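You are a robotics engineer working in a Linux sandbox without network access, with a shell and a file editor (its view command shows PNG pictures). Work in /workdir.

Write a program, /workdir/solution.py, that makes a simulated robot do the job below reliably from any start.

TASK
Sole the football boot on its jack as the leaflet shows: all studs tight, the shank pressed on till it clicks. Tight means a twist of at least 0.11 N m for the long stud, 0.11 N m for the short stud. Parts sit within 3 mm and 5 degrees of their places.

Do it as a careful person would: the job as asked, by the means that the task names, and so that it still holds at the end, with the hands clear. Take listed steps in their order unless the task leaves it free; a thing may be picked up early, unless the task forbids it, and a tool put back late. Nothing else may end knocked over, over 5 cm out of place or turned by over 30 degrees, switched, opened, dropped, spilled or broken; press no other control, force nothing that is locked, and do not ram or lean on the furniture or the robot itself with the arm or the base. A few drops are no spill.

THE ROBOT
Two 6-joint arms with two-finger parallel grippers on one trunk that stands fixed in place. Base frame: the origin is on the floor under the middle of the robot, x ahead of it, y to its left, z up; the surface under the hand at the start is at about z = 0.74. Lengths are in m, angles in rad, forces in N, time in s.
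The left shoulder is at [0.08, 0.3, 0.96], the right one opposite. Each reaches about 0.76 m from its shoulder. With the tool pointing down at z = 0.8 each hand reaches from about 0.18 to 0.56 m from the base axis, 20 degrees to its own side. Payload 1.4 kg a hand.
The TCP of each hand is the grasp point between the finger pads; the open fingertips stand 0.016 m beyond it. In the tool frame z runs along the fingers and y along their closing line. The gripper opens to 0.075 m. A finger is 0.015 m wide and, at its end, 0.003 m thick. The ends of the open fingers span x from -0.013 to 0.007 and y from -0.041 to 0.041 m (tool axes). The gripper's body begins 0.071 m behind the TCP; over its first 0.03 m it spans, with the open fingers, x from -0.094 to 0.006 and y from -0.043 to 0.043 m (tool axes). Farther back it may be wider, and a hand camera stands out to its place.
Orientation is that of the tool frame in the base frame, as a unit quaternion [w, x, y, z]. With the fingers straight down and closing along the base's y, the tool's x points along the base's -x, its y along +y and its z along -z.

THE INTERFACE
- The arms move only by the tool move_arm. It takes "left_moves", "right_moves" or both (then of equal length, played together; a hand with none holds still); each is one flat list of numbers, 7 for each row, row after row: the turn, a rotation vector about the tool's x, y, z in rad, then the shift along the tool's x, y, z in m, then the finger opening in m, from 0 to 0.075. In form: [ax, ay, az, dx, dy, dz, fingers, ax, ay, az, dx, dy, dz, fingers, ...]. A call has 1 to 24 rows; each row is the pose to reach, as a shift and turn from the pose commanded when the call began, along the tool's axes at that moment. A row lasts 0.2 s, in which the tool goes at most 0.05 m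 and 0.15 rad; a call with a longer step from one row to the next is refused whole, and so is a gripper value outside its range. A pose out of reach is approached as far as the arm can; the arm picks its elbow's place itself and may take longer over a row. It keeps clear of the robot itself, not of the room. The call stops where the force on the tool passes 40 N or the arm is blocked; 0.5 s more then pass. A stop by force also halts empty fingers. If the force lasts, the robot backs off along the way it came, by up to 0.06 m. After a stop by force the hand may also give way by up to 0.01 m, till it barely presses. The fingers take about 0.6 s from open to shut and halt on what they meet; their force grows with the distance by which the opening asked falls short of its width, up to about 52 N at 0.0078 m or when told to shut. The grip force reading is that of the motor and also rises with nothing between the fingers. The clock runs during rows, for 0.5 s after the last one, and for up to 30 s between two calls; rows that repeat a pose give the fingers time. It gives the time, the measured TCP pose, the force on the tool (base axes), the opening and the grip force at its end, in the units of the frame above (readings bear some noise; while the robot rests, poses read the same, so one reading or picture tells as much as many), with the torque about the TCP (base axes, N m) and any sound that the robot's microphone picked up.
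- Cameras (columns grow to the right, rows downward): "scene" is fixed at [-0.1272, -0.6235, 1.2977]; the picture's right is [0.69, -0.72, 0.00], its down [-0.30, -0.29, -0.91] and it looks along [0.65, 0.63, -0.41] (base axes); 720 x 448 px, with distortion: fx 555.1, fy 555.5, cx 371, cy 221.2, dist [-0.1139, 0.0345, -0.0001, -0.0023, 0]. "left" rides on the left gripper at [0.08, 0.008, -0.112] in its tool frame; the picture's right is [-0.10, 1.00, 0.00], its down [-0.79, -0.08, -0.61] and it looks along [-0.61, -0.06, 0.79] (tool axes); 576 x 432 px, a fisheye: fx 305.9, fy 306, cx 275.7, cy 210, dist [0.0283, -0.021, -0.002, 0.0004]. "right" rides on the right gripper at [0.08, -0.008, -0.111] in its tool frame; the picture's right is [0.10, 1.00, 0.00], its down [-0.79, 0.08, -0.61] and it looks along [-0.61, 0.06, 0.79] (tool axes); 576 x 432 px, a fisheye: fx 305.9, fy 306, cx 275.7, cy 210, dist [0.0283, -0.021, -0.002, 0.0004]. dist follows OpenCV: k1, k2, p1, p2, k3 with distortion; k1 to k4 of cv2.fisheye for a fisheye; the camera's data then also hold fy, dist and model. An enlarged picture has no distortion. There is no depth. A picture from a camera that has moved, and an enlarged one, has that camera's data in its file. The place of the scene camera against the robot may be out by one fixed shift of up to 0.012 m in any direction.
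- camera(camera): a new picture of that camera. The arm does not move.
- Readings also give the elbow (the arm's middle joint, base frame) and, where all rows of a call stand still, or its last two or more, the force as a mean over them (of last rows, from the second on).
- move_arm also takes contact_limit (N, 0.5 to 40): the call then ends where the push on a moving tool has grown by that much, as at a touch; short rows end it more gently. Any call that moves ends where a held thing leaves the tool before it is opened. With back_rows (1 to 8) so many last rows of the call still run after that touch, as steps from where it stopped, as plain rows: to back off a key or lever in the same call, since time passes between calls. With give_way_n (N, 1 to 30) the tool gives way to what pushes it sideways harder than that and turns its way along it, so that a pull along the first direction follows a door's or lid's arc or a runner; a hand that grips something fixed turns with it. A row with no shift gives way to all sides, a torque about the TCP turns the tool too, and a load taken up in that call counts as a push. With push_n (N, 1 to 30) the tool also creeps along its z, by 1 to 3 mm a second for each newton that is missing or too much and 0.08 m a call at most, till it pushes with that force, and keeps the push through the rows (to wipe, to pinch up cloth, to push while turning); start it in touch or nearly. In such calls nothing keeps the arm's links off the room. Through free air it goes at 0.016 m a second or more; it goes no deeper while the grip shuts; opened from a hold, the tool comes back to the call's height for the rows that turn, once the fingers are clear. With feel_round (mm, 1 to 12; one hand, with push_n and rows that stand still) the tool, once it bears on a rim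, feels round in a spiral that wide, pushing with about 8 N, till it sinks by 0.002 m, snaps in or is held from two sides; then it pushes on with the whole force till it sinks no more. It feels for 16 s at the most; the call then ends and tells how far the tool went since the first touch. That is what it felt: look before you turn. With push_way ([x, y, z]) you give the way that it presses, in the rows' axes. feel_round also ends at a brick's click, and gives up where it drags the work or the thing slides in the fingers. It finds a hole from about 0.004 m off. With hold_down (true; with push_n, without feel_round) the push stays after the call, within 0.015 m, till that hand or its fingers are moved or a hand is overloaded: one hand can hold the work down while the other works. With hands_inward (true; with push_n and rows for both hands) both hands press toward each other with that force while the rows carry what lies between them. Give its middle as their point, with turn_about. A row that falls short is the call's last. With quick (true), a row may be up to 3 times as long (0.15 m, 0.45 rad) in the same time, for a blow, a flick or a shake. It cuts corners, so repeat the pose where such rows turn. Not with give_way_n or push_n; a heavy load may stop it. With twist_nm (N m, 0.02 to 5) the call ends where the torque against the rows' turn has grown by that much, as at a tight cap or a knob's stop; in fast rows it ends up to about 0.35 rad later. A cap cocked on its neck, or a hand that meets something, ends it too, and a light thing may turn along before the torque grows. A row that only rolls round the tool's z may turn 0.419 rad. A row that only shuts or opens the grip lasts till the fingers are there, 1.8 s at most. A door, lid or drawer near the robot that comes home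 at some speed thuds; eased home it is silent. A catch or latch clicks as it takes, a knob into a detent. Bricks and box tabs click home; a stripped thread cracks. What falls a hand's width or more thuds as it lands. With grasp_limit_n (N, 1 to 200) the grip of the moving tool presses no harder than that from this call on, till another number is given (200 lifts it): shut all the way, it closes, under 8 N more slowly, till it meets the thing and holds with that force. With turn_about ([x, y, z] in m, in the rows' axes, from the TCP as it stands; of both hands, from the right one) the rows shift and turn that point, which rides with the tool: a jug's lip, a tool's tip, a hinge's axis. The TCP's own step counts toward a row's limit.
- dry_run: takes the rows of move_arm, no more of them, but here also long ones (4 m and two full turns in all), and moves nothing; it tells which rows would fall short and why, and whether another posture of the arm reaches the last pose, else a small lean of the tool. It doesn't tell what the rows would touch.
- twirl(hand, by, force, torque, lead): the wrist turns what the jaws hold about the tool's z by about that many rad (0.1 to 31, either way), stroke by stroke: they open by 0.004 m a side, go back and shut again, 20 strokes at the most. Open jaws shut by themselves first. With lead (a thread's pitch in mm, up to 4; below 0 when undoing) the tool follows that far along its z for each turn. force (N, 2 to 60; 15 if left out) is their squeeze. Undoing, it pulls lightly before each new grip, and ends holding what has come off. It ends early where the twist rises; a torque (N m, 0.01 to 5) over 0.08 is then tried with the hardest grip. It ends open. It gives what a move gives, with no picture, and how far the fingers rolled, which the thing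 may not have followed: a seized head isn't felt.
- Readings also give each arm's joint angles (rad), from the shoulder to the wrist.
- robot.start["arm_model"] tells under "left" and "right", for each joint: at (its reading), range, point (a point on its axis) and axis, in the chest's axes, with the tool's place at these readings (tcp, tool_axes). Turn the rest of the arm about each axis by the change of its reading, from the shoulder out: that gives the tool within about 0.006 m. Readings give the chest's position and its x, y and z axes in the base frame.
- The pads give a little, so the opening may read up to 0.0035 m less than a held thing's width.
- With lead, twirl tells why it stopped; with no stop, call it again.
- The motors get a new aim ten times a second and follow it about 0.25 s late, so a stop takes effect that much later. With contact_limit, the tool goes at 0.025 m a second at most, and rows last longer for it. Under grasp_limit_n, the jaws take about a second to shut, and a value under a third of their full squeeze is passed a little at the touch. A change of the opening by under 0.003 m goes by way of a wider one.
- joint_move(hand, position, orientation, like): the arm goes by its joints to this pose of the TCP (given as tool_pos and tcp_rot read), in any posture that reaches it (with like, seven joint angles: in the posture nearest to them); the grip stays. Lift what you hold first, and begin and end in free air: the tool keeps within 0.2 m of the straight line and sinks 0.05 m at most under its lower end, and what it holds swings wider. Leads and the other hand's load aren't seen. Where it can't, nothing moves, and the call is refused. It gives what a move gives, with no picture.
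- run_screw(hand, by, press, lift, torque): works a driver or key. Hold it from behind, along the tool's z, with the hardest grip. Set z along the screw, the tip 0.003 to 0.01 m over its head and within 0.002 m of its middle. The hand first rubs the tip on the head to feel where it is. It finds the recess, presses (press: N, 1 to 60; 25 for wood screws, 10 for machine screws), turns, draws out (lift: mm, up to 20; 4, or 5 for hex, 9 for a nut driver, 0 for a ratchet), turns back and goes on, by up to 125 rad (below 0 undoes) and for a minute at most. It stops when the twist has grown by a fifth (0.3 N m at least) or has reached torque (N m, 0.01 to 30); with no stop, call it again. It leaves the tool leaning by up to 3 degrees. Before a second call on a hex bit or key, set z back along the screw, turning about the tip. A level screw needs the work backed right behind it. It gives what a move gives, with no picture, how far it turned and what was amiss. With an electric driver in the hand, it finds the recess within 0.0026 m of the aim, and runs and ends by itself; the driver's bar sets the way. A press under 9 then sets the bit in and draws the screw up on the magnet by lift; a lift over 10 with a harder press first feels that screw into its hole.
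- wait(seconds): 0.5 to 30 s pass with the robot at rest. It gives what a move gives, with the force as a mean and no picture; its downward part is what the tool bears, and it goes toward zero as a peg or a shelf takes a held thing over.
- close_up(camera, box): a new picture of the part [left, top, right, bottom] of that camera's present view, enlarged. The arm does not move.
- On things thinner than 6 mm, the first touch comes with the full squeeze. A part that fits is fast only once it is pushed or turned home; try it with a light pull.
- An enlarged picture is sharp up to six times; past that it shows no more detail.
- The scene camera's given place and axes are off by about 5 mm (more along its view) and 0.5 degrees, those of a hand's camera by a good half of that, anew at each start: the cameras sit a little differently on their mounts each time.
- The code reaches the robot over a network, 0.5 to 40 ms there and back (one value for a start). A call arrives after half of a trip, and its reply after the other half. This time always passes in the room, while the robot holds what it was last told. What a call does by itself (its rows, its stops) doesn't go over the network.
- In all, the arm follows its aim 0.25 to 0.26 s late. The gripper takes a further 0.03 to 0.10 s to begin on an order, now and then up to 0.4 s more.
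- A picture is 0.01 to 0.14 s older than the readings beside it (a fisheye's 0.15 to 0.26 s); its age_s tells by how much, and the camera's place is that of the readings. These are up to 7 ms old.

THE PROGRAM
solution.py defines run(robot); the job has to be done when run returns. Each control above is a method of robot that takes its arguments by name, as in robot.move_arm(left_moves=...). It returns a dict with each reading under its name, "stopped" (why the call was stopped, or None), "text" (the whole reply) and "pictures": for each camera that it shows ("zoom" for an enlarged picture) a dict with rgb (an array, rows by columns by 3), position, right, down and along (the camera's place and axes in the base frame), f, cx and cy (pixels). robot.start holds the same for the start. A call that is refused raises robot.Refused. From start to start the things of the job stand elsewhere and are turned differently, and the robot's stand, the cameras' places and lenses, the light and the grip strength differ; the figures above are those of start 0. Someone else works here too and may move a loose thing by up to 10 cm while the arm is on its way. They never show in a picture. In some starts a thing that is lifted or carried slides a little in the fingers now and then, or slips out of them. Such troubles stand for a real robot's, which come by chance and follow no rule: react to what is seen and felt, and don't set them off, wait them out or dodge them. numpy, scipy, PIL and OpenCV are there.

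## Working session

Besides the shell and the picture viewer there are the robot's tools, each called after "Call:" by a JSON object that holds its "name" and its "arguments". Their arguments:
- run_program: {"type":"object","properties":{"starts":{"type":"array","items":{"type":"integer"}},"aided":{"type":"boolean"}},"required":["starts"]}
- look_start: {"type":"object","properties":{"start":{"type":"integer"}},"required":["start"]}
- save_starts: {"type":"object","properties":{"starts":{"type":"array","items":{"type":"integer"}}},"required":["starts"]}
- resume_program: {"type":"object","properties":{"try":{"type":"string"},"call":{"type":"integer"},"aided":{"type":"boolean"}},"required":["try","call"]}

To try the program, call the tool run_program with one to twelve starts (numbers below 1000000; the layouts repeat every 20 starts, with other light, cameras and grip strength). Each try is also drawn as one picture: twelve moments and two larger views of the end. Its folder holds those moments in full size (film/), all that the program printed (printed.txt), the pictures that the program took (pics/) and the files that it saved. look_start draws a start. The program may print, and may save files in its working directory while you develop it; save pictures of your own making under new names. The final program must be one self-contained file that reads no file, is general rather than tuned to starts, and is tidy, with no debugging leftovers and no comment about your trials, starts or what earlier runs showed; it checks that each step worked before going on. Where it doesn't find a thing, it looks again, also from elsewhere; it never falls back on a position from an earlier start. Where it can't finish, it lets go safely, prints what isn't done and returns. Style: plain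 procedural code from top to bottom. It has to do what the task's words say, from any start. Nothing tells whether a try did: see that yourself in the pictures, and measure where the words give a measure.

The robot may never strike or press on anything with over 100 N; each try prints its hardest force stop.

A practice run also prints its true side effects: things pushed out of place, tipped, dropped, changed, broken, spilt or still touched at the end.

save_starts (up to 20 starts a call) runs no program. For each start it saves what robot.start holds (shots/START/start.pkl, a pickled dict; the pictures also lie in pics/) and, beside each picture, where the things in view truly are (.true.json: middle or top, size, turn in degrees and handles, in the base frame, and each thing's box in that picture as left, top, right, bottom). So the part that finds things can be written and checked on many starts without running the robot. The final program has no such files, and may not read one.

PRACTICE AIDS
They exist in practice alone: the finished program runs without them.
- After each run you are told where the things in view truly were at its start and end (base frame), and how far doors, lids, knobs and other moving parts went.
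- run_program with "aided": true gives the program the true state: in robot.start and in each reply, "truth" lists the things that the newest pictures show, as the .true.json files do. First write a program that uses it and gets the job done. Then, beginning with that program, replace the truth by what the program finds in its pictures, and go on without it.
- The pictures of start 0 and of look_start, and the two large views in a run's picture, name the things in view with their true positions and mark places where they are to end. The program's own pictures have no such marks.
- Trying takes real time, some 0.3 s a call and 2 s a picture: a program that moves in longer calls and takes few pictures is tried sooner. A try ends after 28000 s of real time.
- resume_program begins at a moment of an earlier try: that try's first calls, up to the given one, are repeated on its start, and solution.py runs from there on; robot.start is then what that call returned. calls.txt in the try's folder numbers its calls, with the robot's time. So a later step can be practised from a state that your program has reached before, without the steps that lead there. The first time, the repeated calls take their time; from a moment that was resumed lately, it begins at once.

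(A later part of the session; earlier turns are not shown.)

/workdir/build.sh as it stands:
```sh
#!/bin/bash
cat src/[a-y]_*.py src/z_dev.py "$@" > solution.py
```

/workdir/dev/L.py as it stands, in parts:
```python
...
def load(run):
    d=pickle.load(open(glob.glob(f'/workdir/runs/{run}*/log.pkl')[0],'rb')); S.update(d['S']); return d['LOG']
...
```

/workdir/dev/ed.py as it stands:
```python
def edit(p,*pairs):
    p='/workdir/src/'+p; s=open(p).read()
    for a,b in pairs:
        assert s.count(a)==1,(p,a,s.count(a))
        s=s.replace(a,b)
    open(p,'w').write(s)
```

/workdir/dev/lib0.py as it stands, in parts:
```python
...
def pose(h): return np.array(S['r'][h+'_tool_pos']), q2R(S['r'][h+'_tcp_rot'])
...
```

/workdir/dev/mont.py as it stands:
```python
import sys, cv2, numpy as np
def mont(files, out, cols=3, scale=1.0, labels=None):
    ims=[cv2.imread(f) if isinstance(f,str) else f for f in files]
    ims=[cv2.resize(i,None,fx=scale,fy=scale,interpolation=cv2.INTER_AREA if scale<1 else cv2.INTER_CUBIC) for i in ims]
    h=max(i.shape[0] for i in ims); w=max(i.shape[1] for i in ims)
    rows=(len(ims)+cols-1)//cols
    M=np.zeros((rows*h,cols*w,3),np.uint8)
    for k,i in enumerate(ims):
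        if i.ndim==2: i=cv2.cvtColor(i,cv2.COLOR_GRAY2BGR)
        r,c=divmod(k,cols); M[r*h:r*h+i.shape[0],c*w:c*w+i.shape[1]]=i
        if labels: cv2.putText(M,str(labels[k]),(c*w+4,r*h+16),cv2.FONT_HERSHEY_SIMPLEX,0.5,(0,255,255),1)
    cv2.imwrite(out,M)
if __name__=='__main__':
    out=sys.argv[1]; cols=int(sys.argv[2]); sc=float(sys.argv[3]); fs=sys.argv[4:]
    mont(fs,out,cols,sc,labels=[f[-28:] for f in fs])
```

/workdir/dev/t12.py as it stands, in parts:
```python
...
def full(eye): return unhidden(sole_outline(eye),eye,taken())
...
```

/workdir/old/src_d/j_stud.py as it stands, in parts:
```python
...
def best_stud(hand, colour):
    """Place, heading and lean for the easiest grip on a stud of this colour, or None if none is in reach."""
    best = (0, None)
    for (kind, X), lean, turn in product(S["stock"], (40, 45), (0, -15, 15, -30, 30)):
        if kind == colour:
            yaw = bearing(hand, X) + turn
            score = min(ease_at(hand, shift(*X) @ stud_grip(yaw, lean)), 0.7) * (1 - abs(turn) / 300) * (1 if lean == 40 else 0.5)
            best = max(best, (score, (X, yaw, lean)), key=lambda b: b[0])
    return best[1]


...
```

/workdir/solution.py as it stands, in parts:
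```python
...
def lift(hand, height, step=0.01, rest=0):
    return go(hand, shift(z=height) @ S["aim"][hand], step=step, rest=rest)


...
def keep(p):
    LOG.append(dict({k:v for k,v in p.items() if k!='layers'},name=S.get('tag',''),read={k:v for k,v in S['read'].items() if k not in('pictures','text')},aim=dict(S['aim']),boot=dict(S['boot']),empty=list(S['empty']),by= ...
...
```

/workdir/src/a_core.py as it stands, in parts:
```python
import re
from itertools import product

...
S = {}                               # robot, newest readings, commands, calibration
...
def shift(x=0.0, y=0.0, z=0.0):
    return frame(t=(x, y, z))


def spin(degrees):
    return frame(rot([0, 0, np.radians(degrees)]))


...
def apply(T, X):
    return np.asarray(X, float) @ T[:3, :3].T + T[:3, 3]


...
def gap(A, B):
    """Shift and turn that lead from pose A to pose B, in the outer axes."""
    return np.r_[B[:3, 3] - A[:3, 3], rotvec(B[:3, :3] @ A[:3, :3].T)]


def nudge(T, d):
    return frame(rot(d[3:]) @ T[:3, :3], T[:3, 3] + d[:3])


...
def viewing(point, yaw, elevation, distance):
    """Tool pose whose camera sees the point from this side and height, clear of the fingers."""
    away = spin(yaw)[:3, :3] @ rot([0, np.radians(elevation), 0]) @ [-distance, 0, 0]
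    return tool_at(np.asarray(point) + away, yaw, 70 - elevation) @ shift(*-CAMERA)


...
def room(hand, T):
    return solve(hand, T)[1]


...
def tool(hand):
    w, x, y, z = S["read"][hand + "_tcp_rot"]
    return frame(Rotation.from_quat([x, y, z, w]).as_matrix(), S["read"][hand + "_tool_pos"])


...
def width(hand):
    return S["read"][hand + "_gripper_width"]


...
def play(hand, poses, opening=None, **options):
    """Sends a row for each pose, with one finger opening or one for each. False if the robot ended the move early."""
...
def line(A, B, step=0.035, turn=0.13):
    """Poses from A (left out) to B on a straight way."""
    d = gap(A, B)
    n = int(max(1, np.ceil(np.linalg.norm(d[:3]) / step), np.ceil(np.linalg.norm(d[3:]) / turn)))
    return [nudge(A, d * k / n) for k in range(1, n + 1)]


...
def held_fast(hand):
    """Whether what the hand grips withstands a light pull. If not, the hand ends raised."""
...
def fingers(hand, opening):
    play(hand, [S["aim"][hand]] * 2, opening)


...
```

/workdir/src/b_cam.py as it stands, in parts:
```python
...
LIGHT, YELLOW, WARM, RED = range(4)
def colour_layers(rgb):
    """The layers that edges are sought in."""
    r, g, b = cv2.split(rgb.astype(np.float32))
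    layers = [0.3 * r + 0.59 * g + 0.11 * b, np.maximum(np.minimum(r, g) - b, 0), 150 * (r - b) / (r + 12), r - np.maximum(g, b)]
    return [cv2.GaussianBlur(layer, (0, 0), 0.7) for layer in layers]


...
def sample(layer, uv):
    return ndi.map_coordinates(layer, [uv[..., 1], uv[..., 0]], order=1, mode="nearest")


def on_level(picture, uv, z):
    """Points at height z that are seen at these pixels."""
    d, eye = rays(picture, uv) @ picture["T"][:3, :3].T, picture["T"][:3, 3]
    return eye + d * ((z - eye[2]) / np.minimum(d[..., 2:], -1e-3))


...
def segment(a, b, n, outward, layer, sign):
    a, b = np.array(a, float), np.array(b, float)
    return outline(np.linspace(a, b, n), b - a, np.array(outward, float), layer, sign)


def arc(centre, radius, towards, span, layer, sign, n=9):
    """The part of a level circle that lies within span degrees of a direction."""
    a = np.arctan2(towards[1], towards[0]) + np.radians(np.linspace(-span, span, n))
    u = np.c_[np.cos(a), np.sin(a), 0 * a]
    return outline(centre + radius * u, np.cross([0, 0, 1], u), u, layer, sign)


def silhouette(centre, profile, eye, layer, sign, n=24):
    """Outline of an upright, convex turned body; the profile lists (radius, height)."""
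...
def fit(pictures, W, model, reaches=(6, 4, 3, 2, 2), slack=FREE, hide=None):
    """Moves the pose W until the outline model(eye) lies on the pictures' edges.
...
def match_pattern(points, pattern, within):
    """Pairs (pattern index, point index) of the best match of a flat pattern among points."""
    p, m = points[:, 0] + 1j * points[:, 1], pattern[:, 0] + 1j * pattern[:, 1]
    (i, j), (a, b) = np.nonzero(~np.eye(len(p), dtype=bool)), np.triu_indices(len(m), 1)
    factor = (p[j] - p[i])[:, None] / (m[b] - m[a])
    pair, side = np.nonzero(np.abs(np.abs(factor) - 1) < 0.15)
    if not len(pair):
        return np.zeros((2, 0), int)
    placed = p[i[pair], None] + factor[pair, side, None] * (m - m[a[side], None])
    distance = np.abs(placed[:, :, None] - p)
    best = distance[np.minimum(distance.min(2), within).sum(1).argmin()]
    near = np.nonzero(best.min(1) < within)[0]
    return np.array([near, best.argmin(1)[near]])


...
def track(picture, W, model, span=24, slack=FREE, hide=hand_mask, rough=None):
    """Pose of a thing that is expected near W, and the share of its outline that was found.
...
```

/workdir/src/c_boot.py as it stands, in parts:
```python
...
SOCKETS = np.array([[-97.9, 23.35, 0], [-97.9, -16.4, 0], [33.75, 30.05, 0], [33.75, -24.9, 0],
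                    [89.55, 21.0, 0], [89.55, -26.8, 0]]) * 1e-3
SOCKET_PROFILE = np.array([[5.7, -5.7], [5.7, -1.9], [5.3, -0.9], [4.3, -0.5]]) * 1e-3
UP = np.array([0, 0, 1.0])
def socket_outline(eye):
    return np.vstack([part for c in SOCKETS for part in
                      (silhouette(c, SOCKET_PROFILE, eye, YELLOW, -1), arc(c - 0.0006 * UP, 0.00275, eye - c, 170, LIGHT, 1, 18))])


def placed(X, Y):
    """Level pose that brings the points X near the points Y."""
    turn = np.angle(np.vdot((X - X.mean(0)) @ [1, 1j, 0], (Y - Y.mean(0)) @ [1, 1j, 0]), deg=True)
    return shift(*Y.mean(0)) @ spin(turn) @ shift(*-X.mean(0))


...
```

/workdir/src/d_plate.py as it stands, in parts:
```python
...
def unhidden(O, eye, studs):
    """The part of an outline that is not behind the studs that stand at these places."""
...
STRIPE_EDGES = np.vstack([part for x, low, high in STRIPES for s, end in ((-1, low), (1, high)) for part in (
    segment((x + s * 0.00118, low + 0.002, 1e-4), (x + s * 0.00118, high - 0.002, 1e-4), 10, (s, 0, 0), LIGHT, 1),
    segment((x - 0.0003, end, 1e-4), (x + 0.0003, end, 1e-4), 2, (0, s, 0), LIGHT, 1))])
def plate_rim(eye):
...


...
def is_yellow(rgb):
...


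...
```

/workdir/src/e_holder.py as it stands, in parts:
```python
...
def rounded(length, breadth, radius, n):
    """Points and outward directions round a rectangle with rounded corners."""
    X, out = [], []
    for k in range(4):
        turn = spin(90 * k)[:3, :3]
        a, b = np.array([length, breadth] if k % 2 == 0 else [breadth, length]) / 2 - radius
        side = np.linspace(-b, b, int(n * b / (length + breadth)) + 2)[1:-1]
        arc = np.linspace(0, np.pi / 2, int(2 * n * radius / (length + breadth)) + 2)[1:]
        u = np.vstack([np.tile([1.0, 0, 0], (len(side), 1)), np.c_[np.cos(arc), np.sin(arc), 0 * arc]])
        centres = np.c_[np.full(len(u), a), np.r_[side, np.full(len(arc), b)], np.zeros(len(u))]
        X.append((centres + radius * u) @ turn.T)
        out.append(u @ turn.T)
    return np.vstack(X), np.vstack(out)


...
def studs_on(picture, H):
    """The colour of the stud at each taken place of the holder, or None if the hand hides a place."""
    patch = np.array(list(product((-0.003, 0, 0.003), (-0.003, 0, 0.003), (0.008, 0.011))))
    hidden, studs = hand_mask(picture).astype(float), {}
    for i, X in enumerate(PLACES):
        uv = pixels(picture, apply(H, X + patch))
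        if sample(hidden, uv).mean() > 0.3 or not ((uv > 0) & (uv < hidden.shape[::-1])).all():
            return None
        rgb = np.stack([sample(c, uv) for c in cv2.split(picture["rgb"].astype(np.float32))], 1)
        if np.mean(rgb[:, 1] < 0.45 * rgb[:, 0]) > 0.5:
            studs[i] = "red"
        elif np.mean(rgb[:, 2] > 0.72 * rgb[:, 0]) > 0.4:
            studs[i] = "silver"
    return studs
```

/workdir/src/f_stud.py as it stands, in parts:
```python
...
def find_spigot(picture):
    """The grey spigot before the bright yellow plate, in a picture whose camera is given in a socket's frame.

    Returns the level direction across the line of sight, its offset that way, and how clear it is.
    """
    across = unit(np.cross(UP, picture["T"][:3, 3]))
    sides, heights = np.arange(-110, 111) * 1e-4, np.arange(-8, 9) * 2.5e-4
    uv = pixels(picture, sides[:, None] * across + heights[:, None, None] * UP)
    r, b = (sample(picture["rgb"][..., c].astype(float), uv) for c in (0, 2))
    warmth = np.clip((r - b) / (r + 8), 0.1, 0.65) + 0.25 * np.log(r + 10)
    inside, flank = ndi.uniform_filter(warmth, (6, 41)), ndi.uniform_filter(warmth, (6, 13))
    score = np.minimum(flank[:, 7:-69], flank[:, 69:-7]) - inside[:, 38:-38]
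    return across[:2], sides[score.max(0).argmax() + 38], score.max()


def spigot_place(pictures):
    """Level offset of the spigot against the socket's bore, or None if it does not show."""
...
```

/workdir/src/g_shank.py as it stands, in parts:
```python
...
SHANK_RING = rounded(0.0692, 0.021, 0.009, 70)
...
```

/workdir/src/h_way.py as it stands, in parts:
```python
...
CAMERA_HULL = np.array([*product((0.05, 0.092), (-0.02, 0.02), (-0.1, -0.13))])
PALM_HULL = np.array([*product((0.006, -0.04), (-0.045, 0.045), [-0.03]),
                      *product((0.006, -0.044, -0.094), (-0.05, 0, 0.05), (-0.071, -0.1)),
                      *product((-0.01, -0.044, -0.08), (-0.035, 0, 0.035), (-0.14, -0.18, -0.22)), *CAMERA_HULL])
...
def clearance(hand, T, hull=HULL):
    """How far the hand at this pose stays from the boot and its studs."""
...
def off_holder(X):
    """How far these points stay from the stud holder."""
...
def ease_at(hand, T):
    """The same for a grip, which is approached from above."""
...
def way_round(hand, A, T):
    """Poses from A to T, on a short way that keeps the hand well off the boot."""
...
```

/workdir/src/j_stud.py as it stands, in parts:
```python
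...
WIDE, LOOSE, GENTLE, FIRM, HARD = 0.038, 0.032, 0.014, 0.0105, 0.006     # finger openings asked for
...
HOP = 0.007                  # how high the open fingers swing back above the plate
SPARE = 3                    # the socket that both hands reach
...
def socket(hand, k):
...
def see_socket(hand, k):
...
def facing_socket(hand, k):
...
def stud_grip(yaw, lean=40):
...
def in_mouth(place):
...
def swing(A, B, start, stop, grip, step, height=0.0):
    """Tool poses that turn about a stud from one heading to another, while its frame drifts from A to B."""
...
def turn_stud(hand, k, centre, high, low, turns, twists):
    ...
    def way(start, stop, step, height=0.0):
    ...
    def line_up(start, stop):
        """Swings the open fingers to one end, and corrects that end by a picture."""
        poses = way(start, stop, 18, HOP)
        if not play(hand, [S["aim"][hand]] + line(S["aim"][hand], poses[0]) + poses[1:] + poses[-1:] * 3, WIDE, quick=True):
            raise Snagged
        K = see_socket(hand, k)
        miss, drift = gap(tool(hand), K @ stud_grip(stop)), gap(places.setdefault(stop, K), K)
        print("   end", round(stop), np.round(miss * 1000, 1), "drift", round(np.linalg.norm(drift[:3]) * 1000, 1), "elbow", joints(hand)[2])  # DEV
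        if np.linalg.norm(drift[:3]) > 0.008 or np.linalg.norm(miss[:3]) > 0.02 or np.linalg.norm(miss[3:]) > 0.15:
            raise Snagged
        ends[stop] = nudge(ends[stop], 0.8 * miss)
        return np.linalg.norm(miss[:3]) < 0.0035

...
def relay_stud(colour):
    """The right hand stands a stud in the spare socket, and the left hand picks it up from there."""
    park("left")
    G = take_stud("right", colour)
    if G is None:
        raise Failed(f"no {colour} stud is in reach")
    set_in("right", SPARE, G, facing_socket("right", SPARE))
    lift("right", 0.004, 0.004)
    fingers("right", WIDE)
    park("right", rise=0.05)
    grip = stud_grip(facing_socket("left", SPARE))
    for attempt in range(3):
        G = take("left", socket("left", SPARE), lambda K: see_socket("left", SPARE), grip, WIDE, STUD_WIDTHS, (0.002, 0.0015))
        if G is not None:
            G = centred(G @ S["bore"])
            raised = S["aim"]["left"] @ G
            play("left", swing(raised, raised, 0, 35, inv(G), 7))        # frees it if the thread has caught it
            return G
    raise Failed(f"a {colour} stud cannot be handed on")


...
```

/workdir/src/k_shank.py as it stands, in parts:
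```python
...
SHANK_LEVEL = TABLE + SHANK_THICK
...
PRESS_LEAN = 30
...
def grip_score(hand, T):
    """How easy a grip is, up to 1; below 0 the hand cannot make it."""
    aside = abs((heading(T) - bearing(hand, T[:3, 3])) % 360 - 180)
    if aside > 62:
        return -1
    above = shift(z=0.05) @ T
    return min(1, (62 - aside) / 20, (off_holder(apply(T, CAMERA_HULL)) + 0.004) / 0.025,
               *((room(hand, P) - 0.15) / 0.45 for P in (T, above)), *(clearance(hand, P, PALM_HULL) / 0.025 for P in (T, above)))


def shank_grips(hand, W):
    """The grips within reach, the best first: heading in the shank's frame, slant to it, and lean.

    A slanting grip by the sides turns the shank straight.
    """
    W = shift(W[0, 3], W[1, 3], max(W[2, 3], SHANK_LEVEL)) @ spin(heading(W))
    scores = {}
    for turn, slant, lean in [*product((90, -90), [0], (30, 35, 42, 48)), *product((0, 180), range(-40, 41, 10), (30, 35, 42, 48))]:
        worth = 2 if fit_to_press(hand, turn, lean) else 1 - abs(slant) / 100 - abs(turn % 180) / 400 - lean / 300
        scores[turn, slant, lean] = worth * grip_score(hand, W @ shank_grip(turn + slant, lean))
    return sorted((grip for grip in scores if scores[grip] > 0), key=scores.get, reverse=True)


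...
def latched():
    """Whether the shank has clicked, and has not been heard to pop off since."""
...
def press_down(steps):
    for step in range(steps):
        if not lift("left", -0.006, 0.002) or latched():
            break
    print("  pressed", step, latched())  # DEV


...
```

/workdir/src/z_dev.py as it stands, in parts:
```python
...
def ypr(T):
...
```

```bash
cd /workdir; sed -n 1,32p runs/041_start111/printed.txt | cut -c1-170; sed -n 46,52p runs/041_start107/printed.txt | cut -c1-170
```

```text
fingers left [ 0.6 -1.7 -0.2] 0.9166666666666666
fingers right [-0.3  1.   1.6] 0.9666666666666667
== checkpoint seen call 13 t 9.9 real 43
 locate plate_outline [456.9 346.7 761.6] yaw 18.1 tilt [-0.6  1.3] 0.59 1.0 0.0006740695873250341
MOVED plate [ 0.064 -0.049]
 locate plate_outline [555.4 381.1 760.2] yaw -161.7 tilt [-0.6  1.3] 0.56 0.3 0.00076482839541026
   miss [ -0.7   5.9 -42.  -12.7 -11.9 -11.9]
   miss [  2.9  -2.7 -10.2  -5.2   0.  -11.5]
   miss [ -0.7  -0.1 -12.9  -5.1   1.1  -0.5]
   miss [-0.7  0.4 -0.1  2.8 -3.   1.5]
  on closing [ 0.1 -0.3  0.3] [0.2  0.15 0.14] 0.0574
== checkpoint plateheld call 31 t 34.5 real 110
 plate on boot [-3.7 11.6 42.8] [2.38 0.29 0.68] 0.91
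   miss [-11.7  -4.9 -33.8  -6.6  41.1 -12.6]
 plate on boot [ 7.2 -4.4  6.7] [-0.49 -0.29 -0.91] 0.93
   miss [ 3.5  7.5  2.2  5.9 -7.9 15.9]
 plate on boot [-0.  -0.4  9.6] [-0.05  0.09 -0.03] 0.93
   miss [ 0.3  0.  -0.6 -1.6 -0.9  0.5]
 plate on boot [-0.  -0.   0.7] [ 0.17 -0.06 -0.03] 0.92
 plate on boot [-0.   0.   0.6] [ 0.02 -0.03 -0.03] 0.98
== checkpoint donesoleplate call 43 t 50.6 real 155
 locate holder_rim [ 436.8 -161.2  756.7] yaw 101.0 tilt [ 0.3 -1.9] 0.84 1.0 0.0004358158268444692
 stock {0: 'red', 1: 'silver', 2: 'silver', 3: 'silver', 4: 'red', 5: 'silver'}
 locate holder_rim [ 431.4 -171.9  759. ] yaw 105.3 tilt [1.6 2.1] 0.71 0.97 0.0004344596138079383
MOVED holder [-0.038 -0.04 ]
 stock {0: 'red', 1: 'silver', 2: 'silver', 3: 'silver', 4: 'red', 5: 'silver'}
 locate holder_rim [ 431.2 -168.5  757.5] yaw 105.6 tilt [1.6 1.9] 0.72 1.0 0.00048528368301284673
 stock {0: 'red', 1: 'silver', 2: 'silver', 3: 'silver', 4: 'red', 5: 'silver'}
   miss [ -0.1  -0.3 -45.1  -8.9  14.2 -10.3]
   miss [ -1.6  -0.5 -11.6   9.6  -7.9  -9.7]
   miss [-1.6  0.3  0.3  4.2 -1.8 -0.4]
  on closing [-0.4 -1.5  2.2] [0.16 0.42 0.04] 0.016
 shank right [ 539.4 -233.8  748.3] yaw 68.1 tilt [0.9 0.5] [(0, -20, 30), (0, -20, 35), (-90, 0, 30), (0, -20, 42)]
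   miss [ 60.   38.4 -48.7   3.7  21.9 257.5]
   miss [ -1.7  -3.3  -8.  -25.9 -19.1 -11.2]
   miss [ -0.3   0.3   0.2   6.5 -12.8   1.5]
  on closing [ 1.7 -0.9  0.5] [ -1.32  -0.03 -21.89] 0.0209
== checkpoint shankright call 97 t 133.1 real 357
 spot [380. 120. 748.] yaw 30.0 tilt [0. 0.] 1
```

```bash
cd /workdir; ./build.sh; cat dev/L.py; cat > dev/t23.py <<'EOF'
from L import *
import multiprocessing as mp
S.update(pickle.load(open('/workdir/runs/040_start106/cp_doneshortstuds.pkl','rb')))
print(ypr(S['holder']))
def f(a):
    x,y=a; out=''
    for yaw in (60,90,120):
        W=shift(x,y,SHANK_LEVEL)@spin(yaw)
        if off_holder(apply(W,SHANK_RING[0]))<0.003: out+='h'; continue
        out+='R' if shank_grips('right',W) else 'L' if shank_grips('left',W) else '.'
    return out
xs=np.arange(0.28,0.76,0.03); ys=np.arange(0.30,-0.36,-0.03)
with mp.Pool(8) as p: R=p.map(f,[(x,y) for y in ys for x in xs])
print('      ',' '.join('%3d'%round(x*100) for x in xs))
for i,y in enumerate(ys): print('%5.2f '%y,' '.join(R[i*len(xs):(i+1)*len(xs)]))
EOF
cd dev; nproc; time python t23.py
```

```text
import sys,glob; sys.path.insert(0,'/workdir/dev')
exec(''.join(open(f).read() for f in sorted(glob.glob('/workdir/src/[a-z]_*.py'))))
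from mont import mont
def load(run):
    d=pickle.load(open(glob.glob(f'/workdir/runs/{run}*/log.pkl')[0],'rb')); S.update(d['S']); return d['LOG']
def dev(p):
    p=dict(p,layers=colour_layers(p['rgb']))
    if 'read' in p: S['read']=p['read']
    return p
def overlay(p,O=None,k=2,mask=None,pts=None,crop=None):
    im=p['rgb'][:,:,::-1].copy()
    if mask is not None: im[mask>0]=(im[mask>0]*.7+np.array([60,0,0])).astype(np.uint8)
    o=np.zeros(2)
    if crop is not None:
        c,hw=crop; hw=np.broadcast_to(hw,2); o=np.clip(np.round(c-hw),0,np.array(im.shape[1::-1])-2*hw).astype(int); im=im[o[1]:o[1]+2*hw[1],o[0]:o[0]+2*hw[0]]
    im=cv2.resize(im,None,fx=k,fy=k,interpolation=cv2.INTER_CUBIC)
    if O is not None:
        for q in pixels(p,O[:,:3]): cv2.circle(im,tuple(((q-o+.5)*k-.5).round().astype(int).clip(-9999,9999)),1,(255,255,0),-1)
    if pts is not None:
        for q in pts: cv2.circle(im,tuple(((q-o+.5)*k-.5).round().astype(int).clip(-9999,9999)),2,(255,0,255),-1)
    return im
def offline(s=0):
    class R0: start=pickle.load(open(f'/workdir/shots/{s}/start.pkl','rb'))
    begin(R0); return R0.start
2
[ 466.2 -156.4  754.6] yaw 57.0 tilt [ 0.1 -2.3]
        28  31  34  37  40  43  46  49  52  55  58  61  64  67  70  73
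 0.30  RRR RRR RRR RRR LLL LLL LLL LLL LLL LLL LLL LLL LLL LLL LLL LLL
 0.27  RRR RRR RRR RRR RRR RRL LLL LLL LLL .LL .LL LLL LLL LLL LLL LLL
 0.24  RRR RRR RRR RRR RRR RRR RRR LLL LLL ... ... ... LLL LLL L.L L.L
 0.21  RRR RRR RRR RRR RRR RRR RRR LLL ... ... ... ... .LL LLL L.L L.L
 0.18  RRR RRR RRR RRR RRR RRR RRR .LL ... ... ... ... .LL .LL L.L ...
 0.15  RRR RRR RRR RRR RRR RRR RRR .R. ... ... ... ... ... .LL ... ...
 0.12  RRR RRR RRR RRR RRR RRR RRR ... ... ... ... ... ... .LL ... ...
 0.09  RRR RRR RRR RRR RRR RRR RRL ... ... ... ... ... ... ... ... ...
 0.06  RRR RRR RRR RRR RRR RRR LRL ... ... ... ... ... ... ... ... ...
 0.03  RRR RRR RRR RRR RRR RRR RRR ... ... ... ... ... ... ... ... ...
 0.00  RRR RRR RRR RRR RRR RRR RRR ... ... ... ... ... ... ... ... ...
-0.03  RRR RRR RRR RRR RRR RRR RhR L.. ... ... ... ... RR. RRR ... ...
-0.06  RRR RRR RRR RRR RRR RRh hhh hhh h.. ... ... RRR RRR RRR R.R ...
-0.09  RRR RRR RRR RRR RRR Rhh hhh hhh hhh hhR RRR RRR RRR RRR R.R ...
-0.12  RRR RRR RRR RRR Rhh hhh hhh hhh hhh hhh RRR RRR RRR RRR RRR ...
-0.15  RRR RRR RRR RRh hhh hhh hhh hhh hhh Rhh RRR RRR RRR RRR RRR R..
-0.18  RRR RRR RRR Rhh hhh hhh hhh hhh hhh RRh RRR RRR RRR RRR RRR RR.
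-0.21  RRR RRR RRR hhR hhh hhh hhh hhh Rhh RRR RRR RRR RRR RRR RRR RRR
-0.24  RRR RRR RRR RRR hhR hhh hhh Rhh RRR RRR RRR RRR RRR RRR RRR RRR
-0.27  RRR RRR RRR RRR RRR RRR hhh RRh RRR RRR RRR RRR RRR RRR RRR RRR
-0.30  RRR RRR RRR RRR RRR RRR RRR RRR RRR RRR RRR RRR RRR RRR RRR RRR
-0.33  RRR RRR RRR RRR RRR RRR RRR RRR RRR RRR RRR RRR RRR RRR RRR RRR
real	5m25.861s
user	9m33.574s
sys	0m0.707s
```

```bash
cd /workdir; cat > final.sh <<'EOF'
#!/bin/bash
cat src/[a-y]_*.py | grep -v '# DEV$' > solution.py
EOF
chmod +x final.sh; ./final.sh; wc solution.py; awk '{ if (length($0)>120) print NR": "length($0)": "$0 }' solution.py; cat > dev/unused.py <<'EOF'
import ast,builtins,re
src=open('/workdir/solution.py').read(); t=ast.parse(src)
top=set()
for n in t.body:
    if isinstance(n,(ast.FunctionDef,ast.ClassDef)): top.add(n.name)
    elif isinstance(n,ast.Assign):
        top|={x.id for a in n.targets for x in ast.walk(a) if isinstance(x,ast.Name)}
    elif isinstance(n,(ast.Import,ast.ImportFrom)): top|={(a.asname or a.name) for a in n.names}
loads={x.id for x in ast.walk(t) if isinstance(x,ast.Name) and isinstance(x.ctx,ast.Load)}
print('unused top',top-loads)
for f in t.body:
    if isinstance(f,ast.FunctionDef):
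        st={x.id for x in ast.walk(f) if isinstance(x,ast.Name) and isinstance(x.ctx,ast.Store)}
        args={a.arg for x in ast.walk(f) if isinstance(x,ast.arguments) for a in x.args+x.kwonlyargs+([x.kwarg] if x.kwarg else [])+([x.vararg] if x.vararg else [])}
        inner={x.name for x in ast.walk(f) if isinstance(x,(ast.FunctionDef,ast.ExceptHandler)) and x.name}
        ld={x.id for x in ast.walk(f) if isinstance(x,ast.Name) and isinstance(x.ctx,ast.Load)}
        un=(st|args)-ld-{'_'}; missing=ld-st-args-inner-top-set(dir(builtins)); shadow=(st|args)&top
        if un or missing or shadow: print(f.name,'unused',un or '','MISSING' if missing else '',missing or '','shadows',shadow or '')
EOF
python dev/unused.py
```

```text
 1679  9357 70707 solution.py
343: 129:     layers = [0.3 * r + 0.59 * g + 0.11 * b, np.maximum(np.minimum(r, g) - b, 0), 150 * (r - b) / (r + 12), r - np.maximum(g, b)]
349: 132:     picture = dict(picture, tool=tool(hand), T=tool(hand) @ S["eye"][hand], width=width(hand), layers=colour_layers(picture["rgb"]))
607: 121:     for start, reaches in ((slid, (9, 6, 4, 3, 2)), (slid, (24, 16, 10, 6, 4, 3, 2)), (W, (36, 24, 16, 10, 6, 4, 3, 2))):
637: 121:         cv2.fillPoly(inside, [np.round(16 * (apply(spin(yaw), polygon)[:, :2] / step + n)).astype(np.int32)], 1, shift=4)
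639: 122:         scores = cv2.filter2D(evidence, -1, inside / inside.sum() - border / border.sum(), borderType=cv2.BORDER_CONSTANT)
687: 131:                       (silhouette(c, SOCKET_PROFILE, eye, YELLOW, -1), arc(c - 0.0006 * UP, 0.00275, eye - c, 170, LIGHT, 1, 18))])
767: 123:     return np.vstack([plate_rim(eye), unhidden(np.vstack([STRIPE_EDGES] + holes), eye, np.delete(SOCKETS, S["empty"], 0))])
778: 125:     return np.vstack([arc(-0.00063 * UP, 0.00277, eye, 100, LIGHT, 1, 16), arc(-0.0008 * UP, 0.0053, -eye, 80, RED, -1, 16)])
820: 133:     flanks = [segment(c + 0.0087 * out + 0.003 * UP, c + 0.0087 * out + 0.007 * UP, 5, out, WARM, sign) for out in (across, -across)]
991: 122:         if play(hand, first + way_round(hand, A, T) + [T] * 3, opening) or np.linalg.norm(gap(tool(hand), T)[:3]) < 0.025:
1202: 123:     """Place on the holder, heading and lean for the easiest grip on a stud of this colour, or None if none is in reach."""
1208: 130:             score = min(ease_at(hand, shift(*X) @ stud_grip(yaw, lean)), 0.7) * (1 - abs(turn) / 300) * (1 if lean == 40 else 0.5)
1268: 123:     views = [viewing(socket(watcher, k)[:3, 3], 75 if watcher == "right" else -50, 18, d) for d in (0.28, 0.3, 0.32, 0.35)]
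1296: 124:     return [nudge(A, gap(A, B) * f) @ shift(z=height * min(1, 3 * f, 5 * (1 - f))) @ spin(start + (stop - start) * f) @ grip
1321: 121:         if np.linalg.norm((picture["tool"] @ G)[:2, 3]) < 0.0022 or in_mouth(spigot_place([picture])) or held_fast(hand):
1329: 131:     """Brings the open fingers down on either side of a started stud. Returns the socket's frame as the hand's commands have it."""
1333: 127:         if steer(hand, lambda: see_socket(hand, k) @ shift(z=0.003) @ stud_grip(yaw), (0.003, 0.003), above=0.012) is not None:
1356: 121:         return [ends[start] @ stud_grip(start)] + swing(ends[start], ends[stop], start, stop, stud_grip(0), step, height)
1361: 124:         if not play(hand, [S["aim"][hand]] + line(S["aim"][hand], poses[0]) + poses[1:] + poses[-1:] * 3, WIDE, quick=True):
1425: 126:         G = take("left", socket("left", SPARE), lambda K: see_socket("left", SPARE), grip, WIDE, STUD_WIDTHS, (0.002, 0.0015))
1448: 124: # Only the left hand can press it on, holding it by its ends. From any other grip it is first laid within that hand's reach.
1468: 130:                *((room(hand, P) - 0.15) / 0.45 for P in (T, above)), *(clearance(hand, P, PALM_HULL) / 0.025 for P in (T, above)))
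1478: 132:     for turn, slant, lean in [*product((90, -90), [0], (30, 35, 42, 48)), *product((0, 180), range(-40, 41, 10), (30, 35, 42, 48))]:
1512: 122:     W = max((shift(0.38, y, SHANK_LEVEL) @ spin(yaw) for y in (0.12, 0.18, 0.06) for yaw in range(0, 360, 15)), key=score)
1537: 123:         shares.append(is_yellow(np.stack([sample(c, uv) for c in cv2.split(picture["rgb"].astype(np.float32))], 1)).mean())
1577: 126:             X, share = max((X, share), track(picture, expected, shank_outline, 8, slack, rough=shank_rim), key=lambda f: f[1])
1669: 127:     steps = [("sole plate", fit_plate), ("long studs", fit_long_studs), ("short studs", fit_short_studs), ("shank", fit_shank)]
unused top {'run'}
match_pattern unused    shadows {'placed'}
see_fingers unused {'eye'}   shadows 
rounded unused    shadows {'arc'}
travel unused {'attempt'}   shadows 
take_plate unused {'attempt'}   shadows 
lay_plate unused {'attempt'}   shadows 
fit_plate unused {'attempt'}   shadows 
survey_holder unused {'attempt'}   shadows 
take_stud unused {'attempt'}   shadows 
set_in unused {'attempt'}   shadows 
start_stud unused {'attempt'}   shadows 
straddle unused {'attempt'}   shadows 
turn_stud unused {'stroke'}   shadows 
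screw_home unused {'attempt'}   shadows 
relay_stud unused {'attempt', 'K'}   shadows 
press_down unused {'step'}   shadows 
fit_shank unused {'attempt'}   shadows 
```

```bash
cd /workdir; rm -rf old/src_i; cp -r src old/src_i; cd dev; cat > e_.py <<'EOF'
from ed import edit
edit('a_core.py',
('''import re
from itertools''','''"""Soles the football boot: the plate, two long studs, four short studs, then the shank.

The arms are soft and their readings are some millimetres off, so each part is steered by pictures from the
hand cameras, in which the known outlines of the things are fitted. Poses are 4 x 4 matrices: T is a tool pose,
W a thing's pose in the base frame, G a held thing's pose in the tool's axes. A hand's "aim" is its commanded pose.
"""
import re
from itertools'''))
edit('b_cam.py',
('''    layers = [0.3 * r + 0.59 * g + 0.11 * b, np.maximum(np.minimum(r, g) - b, 0), 150 * (r - b) / (r + 12), r - np.maximum(g, b)]
''','''    layers = [0.3 * r + 0.59 * g + 0.11 * b, np.maximum(np.minimum(r, g) - b, 0),
              150 * (r - b) / (r + 12), r - np.maximum(g, b)]
'''),
('''    picture = dict(picture, tool=tool(hand), T=tool(hand) @ S["eye"][hand], width=width(hand), layers=colour_layers(picture["rgb"]))
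    keep(dict(picture, camera=hand))  # DEV
    return picture
''','''    T = tool(hand)
    keep(dict(picture, camera=hand, tool=T, T=T @ S["eye"][hand], width=width(hand)))  # DEV
    return dict(picture, tool=T, T=T @ S["eye"][hand], width=width(hand), layers=colour_layers(picture["rgb"]))
'''),
('''    for start, reaches in ((slid, (9, 6, 4, 3, 2)), (slid, (24, 16, 10, 6, 4, 3, 2)), (W, (36, 24, 16, 10, 6, 4, 3, 2))):
        X, rough_share, _ = fit([picture], start, rough, reaches, slack, hide)
''','''    for start, wide in ((slid, [9]), (slid, [24, 16, 10]), (W, [36, 24, 16, 10])):
        X, rough_share, _ = fit([picture], start, rough, wide + [6, 4, 3, 2], slack, hide)
'''),
('''        cv2.fillPoly(inside, [np.round(16 * (apply(spin(yaw), polygon)[:, :2] / step + n)).astype(np.int32)], 1, shift=4)
        border = cv2.dilate(inside, cv2.getStructuringElement(cv2.MORPH_ELLIPSE, (9, 9))) - inside
        scores = cv2.filter2D(evidence, -1, inside / inside.sum() - border / border.sum(), borderType=cv2.BORDER_CONSTANT)
''','''        corners = apply(spin(yaw), polygon)[:, :2] / step + n
        cv2.fillPoly(inside, [np.round(16 * corners).astype(np.int32)], 1, shift=4)
        border = cv2.dilate(inside, cv2.getStructuringElement(cv2.MORPH_ELLIPSE, (9, 9))) - inside
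        kernel = inside / inside.sum() - border / border.sum()
        scores = cv2.filter2D(evidence, -1, kernel, borderType=cv2.BORDER_CONSTANT)
'''),
('''    placed = p[i[pair], None] + factor[pair, side, None] * (m - m[a[side], None])
    distance = np.abs(placed[:, :, None] - p)''','''    laid = p[i[pair], None] + factor[pair, side, None] * (m - m[a[side], None])
    distance = np.abs(laid[:, :, None] - p)'''),
('''def on_level(picture''','''def colours(picture, uv):
    return np.stack([sample(channel, uv) for channel in cv2.split(picture["rgb"].astype(np.float32))], -1)


def on_level(picture'''))
edit('c_boot.py',
('''    return np.vstack([part for c in SOCKETS for part in
                      (silhouette(c, SOCKET_PROFILE, eye, YELLOW, -1), arc(c - 0.0006 * UP, 0.00275, eye - c, 170, LIGHT, 1, 18))])
''','''    return np.vstack([part for c in SOCKETS for part in (silhouette(c, SOCKET_PROFILE, eye, YELLOW, -1),
                                                         arc(c - 0.0006 * UP, 0.00275, eye - c, 170, LIGHT, 1, 18))])
'''))
edit('d_plate.py',
('''    return np.vstack([plate_rim(eye), unhidden(np.vstack([STRIPE_EDGES] + holes), eye, np.delete(SOCKETS, S["empty"], 0))])
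''','''    marks = unhidden(np.vstack([STRIPE_EDGES] + holes), eye, np.delete(SOCKETS, S["empty"], 0))
    return np.vstack([plate_rim(eye), marks])
'''),
('''    return np.vstack([arc(-0.00063 * UP, 0.00277, eye, 100, LIGHT, 1, 16), arc(-0.0008 * UP, 0.0053, -eye, 80, RED, -1, 16)])
''','''    return np.vstack([arc(-0.00063 * UP, 0.00277, eye, 100, LIGHT, 1, 16),
                      arc(-0.0008 * UP, 0.0053, -eye, 80, RED, -1, 16)])
'''))
edit('e_holder.py',
('''        arc = np.linspace(0, np.pi / 2,''','''        bend = np.linspace(0, np.pi / 2,'''),
('np.c_[np.cos(arc), np.sin(arc), 0 * arc]','np.c_[np.cos(bend), np.sin(bend), 0 * bend]'),
('np.full(len(arc), b)','np.full(len(bend), b)'),
('''    flanks = [segment(c + 0.0087 * out + 0.003 * UP, c + 0.0087 * out + 0.007 * UP, 5, out, WARM, sign) for out in (across, -across)]
''','''    flanks = [segment(c + 0.0087 * out + 0.003 * UP, c + 0.0087 * out + 0.007 * UP, 5, out, WARM, sign)
              for out in (across, -across)]
'''),
('''rgb = np.stack([sample(c, uv) for c in cv2.split(picture["rgb"].astype(np.float32))], 1)''','''rgb = colours(picture, uv)'''))
edit('f_stud.py',
('''    r, b = (sample(picture["rgb"][..., c].astype(float), uv) for c in (0, 2))
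''','''    r, _, b = np.moveaxis(colours(picture, uv), -1, 0)
'''))
edit('h_way.py',
('''        if play(hand, first + way_round(hand, A, T) + [T] * 3, opening) or np.linalg.norm(gap(tool(hand), T)[:3]) < 0.025:
''','''        way = first + way_round(hand, A, T) + [T] * 3
        if play(hand, way, opening) or np.linalg.norm(gap(tool(hand), T)[:3]) < 0.025:
'''))
edit('j_stud.py',
('''"""Place on the holder, heading and lean for the easiest grip on a stud of this colour, or None if none is in reach."""''',
 '''"""Place, heading and lean for the easiest grip on a stud of this colour, or None if none is in reach."""'''),
('''            score = min(ease_at(hand, shift(*X) @ stud_grip(yaw, lean)), 0.7) * (1 - abs(turn) / 300) * (1 if lean == 40 else 0.5)
''','''            worth = (1 - abs(turn) / 300) * (1 if lean == 40 else 0.5)
            score = worth * min(ease_at(hand, shift(*X) @ stud_grip(yaw, lean)), 0.7)
'''),
('''    views = [viewing(socket(watcher, k)[:3, 3], 75 if watcher == "right" else -50, 18, d) for d in (0.28, 0.3, 0.32, 0.35)]
''','''    side = 75 if watcher == "right" else -50
    views = [viewing(socket(watcher, k)[:3, 3], side, 18, distance) for distance in (0.28, 0.3, 0.32, 0.35)]
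'''),
('''    return [nudge(A, gap(A, B) * f) @ shift(z=height * min(1, 3 * f, 5 * (1 - f))) @ spin(start + (stop - start) * f) @ grip
            for f in parts]
''','''    return [nudge(A, gap(A, B) * f) @ shift(z=height * min(1, 3 * f, 5 * (1 - f)))
            @ spin(start + (stop - start) * f) @ grip for f in parts]
'''),
('''        if np.linalg.norm((picture["tool"] @ G)[:2, 3]) < 0.0022 or in_mouth(spigot_place([picture])) or held_fast(hand):
''','''        off_centre = np.linalg.norm((picture["tool"] @ G)[:2, 3])
        if off_centre < 0.0022 or in_mouth(spigot_place([picture])) or held_fast(hand):
'''),
('''    """Brings the open fingers down on either side of a started stud. Returns the socket's frame as the hand's commands have it."""
    fingers(hand, WIDE)
''','''    """Brings the open fingers down round a started stud. Returns the socket's frame as the hand's commands have it."""
    grip = shift(z=0.003) @ stud_grip(yaw)
    fingers(hand, WIDE)
'''),
('see_socket(hand, k) @ shift(z=0.003) @ stud_grip(yaw), (0.003','see_socket(hand, k) @ grip, (0.003'),
('''        return [ends[start] @ stud_grip(start)] + swing(ends[start], ends[stop], start, stop, stud_grip(0), step, height)
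''','''        A, B = ends[start], ends[stop]
        return [A @ stud_grip(start)] + swing(A, B, start, stop, stud_grip(0), step, height)
'''),
('''        poses = way(start, stop, 18, HOP)
        if not play(hand, [S["aim"][hand]] + line(S["aim"][hand], poses[0]) + poses[1:] + poses[-1:] * 3, WIDE, quick=True):
''','''        aim, poses = S["aim"][hand], way(start, stop, 18, HOP)
        if not play(hand, [aim] + line(aim, poses[0]) + poses[1:] + poses[-1:] * 3, WIDE, quick=True):
'''),
('''    grip = stud_grip(facing_socket("left", SPARE))
''','''    grip, renew = stud_grip(facing_socket("left", SPARE)), lambda _: see_socket("left", SPARE)
'''),
('''socket("left", SPARE), lambda K: see_socket("left", SPARE), grip''','''socket("left", SPARE), renew, grip'''))
edit('k_shank.py',
('''# Only the left hand can press it on, holding it by its ends. From any other grip it is first laid within that hand's reach.
''','''# Only the left hand can press it on, holding it by its ends.
# From any other grip it is first laid within that hand's reach.
'''),
('''    above = shift(z=0.05) @ T
    return min(1, (62 - aside) / 20, (off_holder(apply(T, CAMERA_HULL)) + 0.004) / 0.025,
               *((room(hand, P) - 0.15) / 0.45 for P in (T, above)), *(clearance(hand, P, PALM_HULL) / 0.025 for P in (T, above)))
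''','''    poses = (T, shift(z=0.05) @ T)
    return min(1, (62 - aside) / 20, (off_holder(apply(T, CAMERA_HULL)) + 0.004) / 0.025,
               *((room(hand, P) - 0.15) / 0.45 for P in poses), *(clearance(hand, P, PALM_HULL) / 0.025 for P in poses))
'''),
('''    scores = {}
    for turn, slant, lean in [*product((90, -90), [0], (30, 35, 42, 48)), *product((0, 180), range(-40, 41, 10), (30, 35, 42, 48))]:
''','''    leans, scores = (PRESS_LEAN, 35, 42, 48), {}
    for turn, slant, lean in [*product((90, -90), [0], leans), *product((0, 180), range(-40, 41, 10), leans)]:
'''),
('''    W = max((shift(0.38, y, SHANK_LEVEL) @ spin(yaw) for y in (0.12, 0.18, 0.06) for yaw in range(0, 360, 15)), key=score)
''','''    spots = [shift(0.38, y, SHANK_LEVEL) @ spin(yaw) for y in (0.12, 0.18, 0.06) for yaw in range(0, 360, 15)]
    W = max(spots, key=score)
'''),
('''        shares.append(is_yellow(np.stack([sample(c, uv) for c in cv2.split(picture["rgb"].astype(np.float32))], 1)).mean())
''','''        shares.append(is_yellow(colours(picture, uv)).mean())
'''),
('''            X, share = max((X, share), track(picture, expected, shank_outline, 8, slack, rough=shank_rim), key=lambda f: f[1])
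''','''            tracked = track(picture, expected, shank_outline, 8, slack, rough=shank_rim)
            X, share = max((X, share), tracked, key=lambda f: f[1])
'''))
edit('m_run.py',
('''    steps = [("sole plate", fit_plate), ("long studs", fit_long_studs), ("short studs", fit_short_studs), ("shank", fit_shank)]
''','''    steps = [("sole plate", fit_plate), ("long studs", fit_long_studs), ("short studs", fit_short_studs),
             ("shank", fit_shank)]
'''))
EOF
python e_.py; cd ..; ./final.sh; awk '{ if (length($0)>120) print NR": "length($0)": "$0 }' solution.py; python dev/unused.py | grep -v "attempt"; tail -75 solution.py; grep -n "print" solution.py
```

```text
unused top {'run'}
see_fingers unused {'eye'}   shadows 
turn_stud unused {'stroke'}   shadows 
press_down unused {'step'}   shadows 
def fit_shank():
    hand = "right"
    for attempt in range(8):
        park(OTHER[hand])
        try:
            grip = take_shank(hand)
            if grip is None:
                S["shank"][2], hand = SHANK_LEVEL, OTHER[hand]
            elif not fit_to_press(hand, *grip):
                pass_shank(hand, inv(shank_grip(*grip)))
                hand = "left"
            elif press_shank(inv(shank_grip(*grip))):
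                return
            else:
                S["shank"] = (S["boot"]["left"] @ ON_PEGS)[:3, 3]
        except Slipped as reason:
            print(reason)
            S["shank"] = below(hand) + SHANK_THICK * UP
    raise Failed("the shank cannot be picked up")


# ---------------------------------------------------------------- the job

def prepare():
    """Calibrates the hands' cameras and finds the boot with each."""
    pause()
    for hand in HANDS:
        calibrate(hand)
    for hand in HANDS:
        lift(hand, 0.08, 0.03)
    for hand in HANDS:
        see_boot(hand, np.array(FIRST_LOOK["boot"]))


def fit_long_studs():
    park("left")
    survey_holder("right")
    for k in (0, 1):
        fit_stud("left", k, "red")


def fit_short_studs():
    for hand, k in (("left", 2), ("right", 3), ("right", 4), ("right", 5)):
        fit_stud(hand, k, "silver")


def clear_hands():
    """Sets down what is still held, and takes both hands away from the work."""
    for hand in HANDS:
        try:
            if S["opening"][hand] == 0 and width(hand) > 0.004 and not held_fast(hand):
                travel(hand, tool_at((0.36, 0.24 * SIDE[hand], TABLE + 0.07), 0, 35), rise=0.04)
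                touch_down(hand, tool(hand)[2, 3] - TABLE + 0.01)
            if S["opening"][hand] < LOOSE:
                fingers(hand, min(width(hand) + 0.02, OPEN))
            park(hand, rise=0.04)
        except (Failed, S["robot"].Refused) as reason:
            print(f"The {hand} hand could not be parked: {reason}")


def run(robot):
    begin(robot)
    S["holder"], S["shank"] = shift(*FIRST_LOOK["holder"]), np.array(FIRST_LOOK["shank"])
    steps = [("sole plate", fit_plate), ("long studs", fit_long_studs), ("short studs", fit_short_studs),
             ("shank", fit_shank)]
    try:
        prepare()
        while steps:
            steps[0][1]()
            steps.pop(0)
    except (Failed, robot.Refused, np.linalg.LinAlgError) as reason:
        print(f"Not done: {', '.join(name for name, _ in steps)} ({reason}).")
    clear_hands()
    if not steps:
        print("The plate lies on the boot, all studs are tight, and the shank has clicked on.")
1151:            print(reason)
1432:    print(f"Stud {k + 1} is tight: {max(twists):.2f} N m after {sum(turns) / 360:.1f} turns.")
1647:            print(reason)
1688:            print(f"The {hand} hand could not be parked: {reason}")
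1702:        print(f"Not done: {', '.join(name for name, _ in steps)} ({reason}).")
1705:        print("The plate lies on the boot, all studs are tight, and the shank has clicked on.")
```

```bash
cd /workdir; cd dev; cat > e_.py <<'EOF'
from ed import edit
edit('k_shank.py',('''    for step in range(steps):
        if not lift("left", -0.006, 0.002) or latched():
            break
    print("  pressed", step, latched())  # DEV
''','''    for _ in range(steps):
        if not lift("left", -0.006, 0.002) or latched():
            break
    print("  pressed", _, latched())  # DEV
'''),
('''        except Slipped as reason:
            print(reason)''','''        except Slipped as reason:
            print(f"Looking for the shank again: {reason}.")'''))
edit('i_plate.py',('''            print(reason)''','''            print(f"Looking for the plate again: {reason}.")'''))
edit('j_stud.py',('f"Stud {k + 1} is tight:','f"The stud in socket {k + 1} is tight:'))
EOF
python e_.py; cd ..; ./final.sh; python -c "
import importlib.util,sys
s=importlib.util.spec_from_file_location('s','solution.py'); m=importlib.util.module_from_spec(s); s.loader.exec_module(m); print('ok')"; grep -c DEV solution.py; rm -rf old/src_j; cp -r src old/src_j; cp solution.py old/final_a.py
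```

```text
ok
0
```

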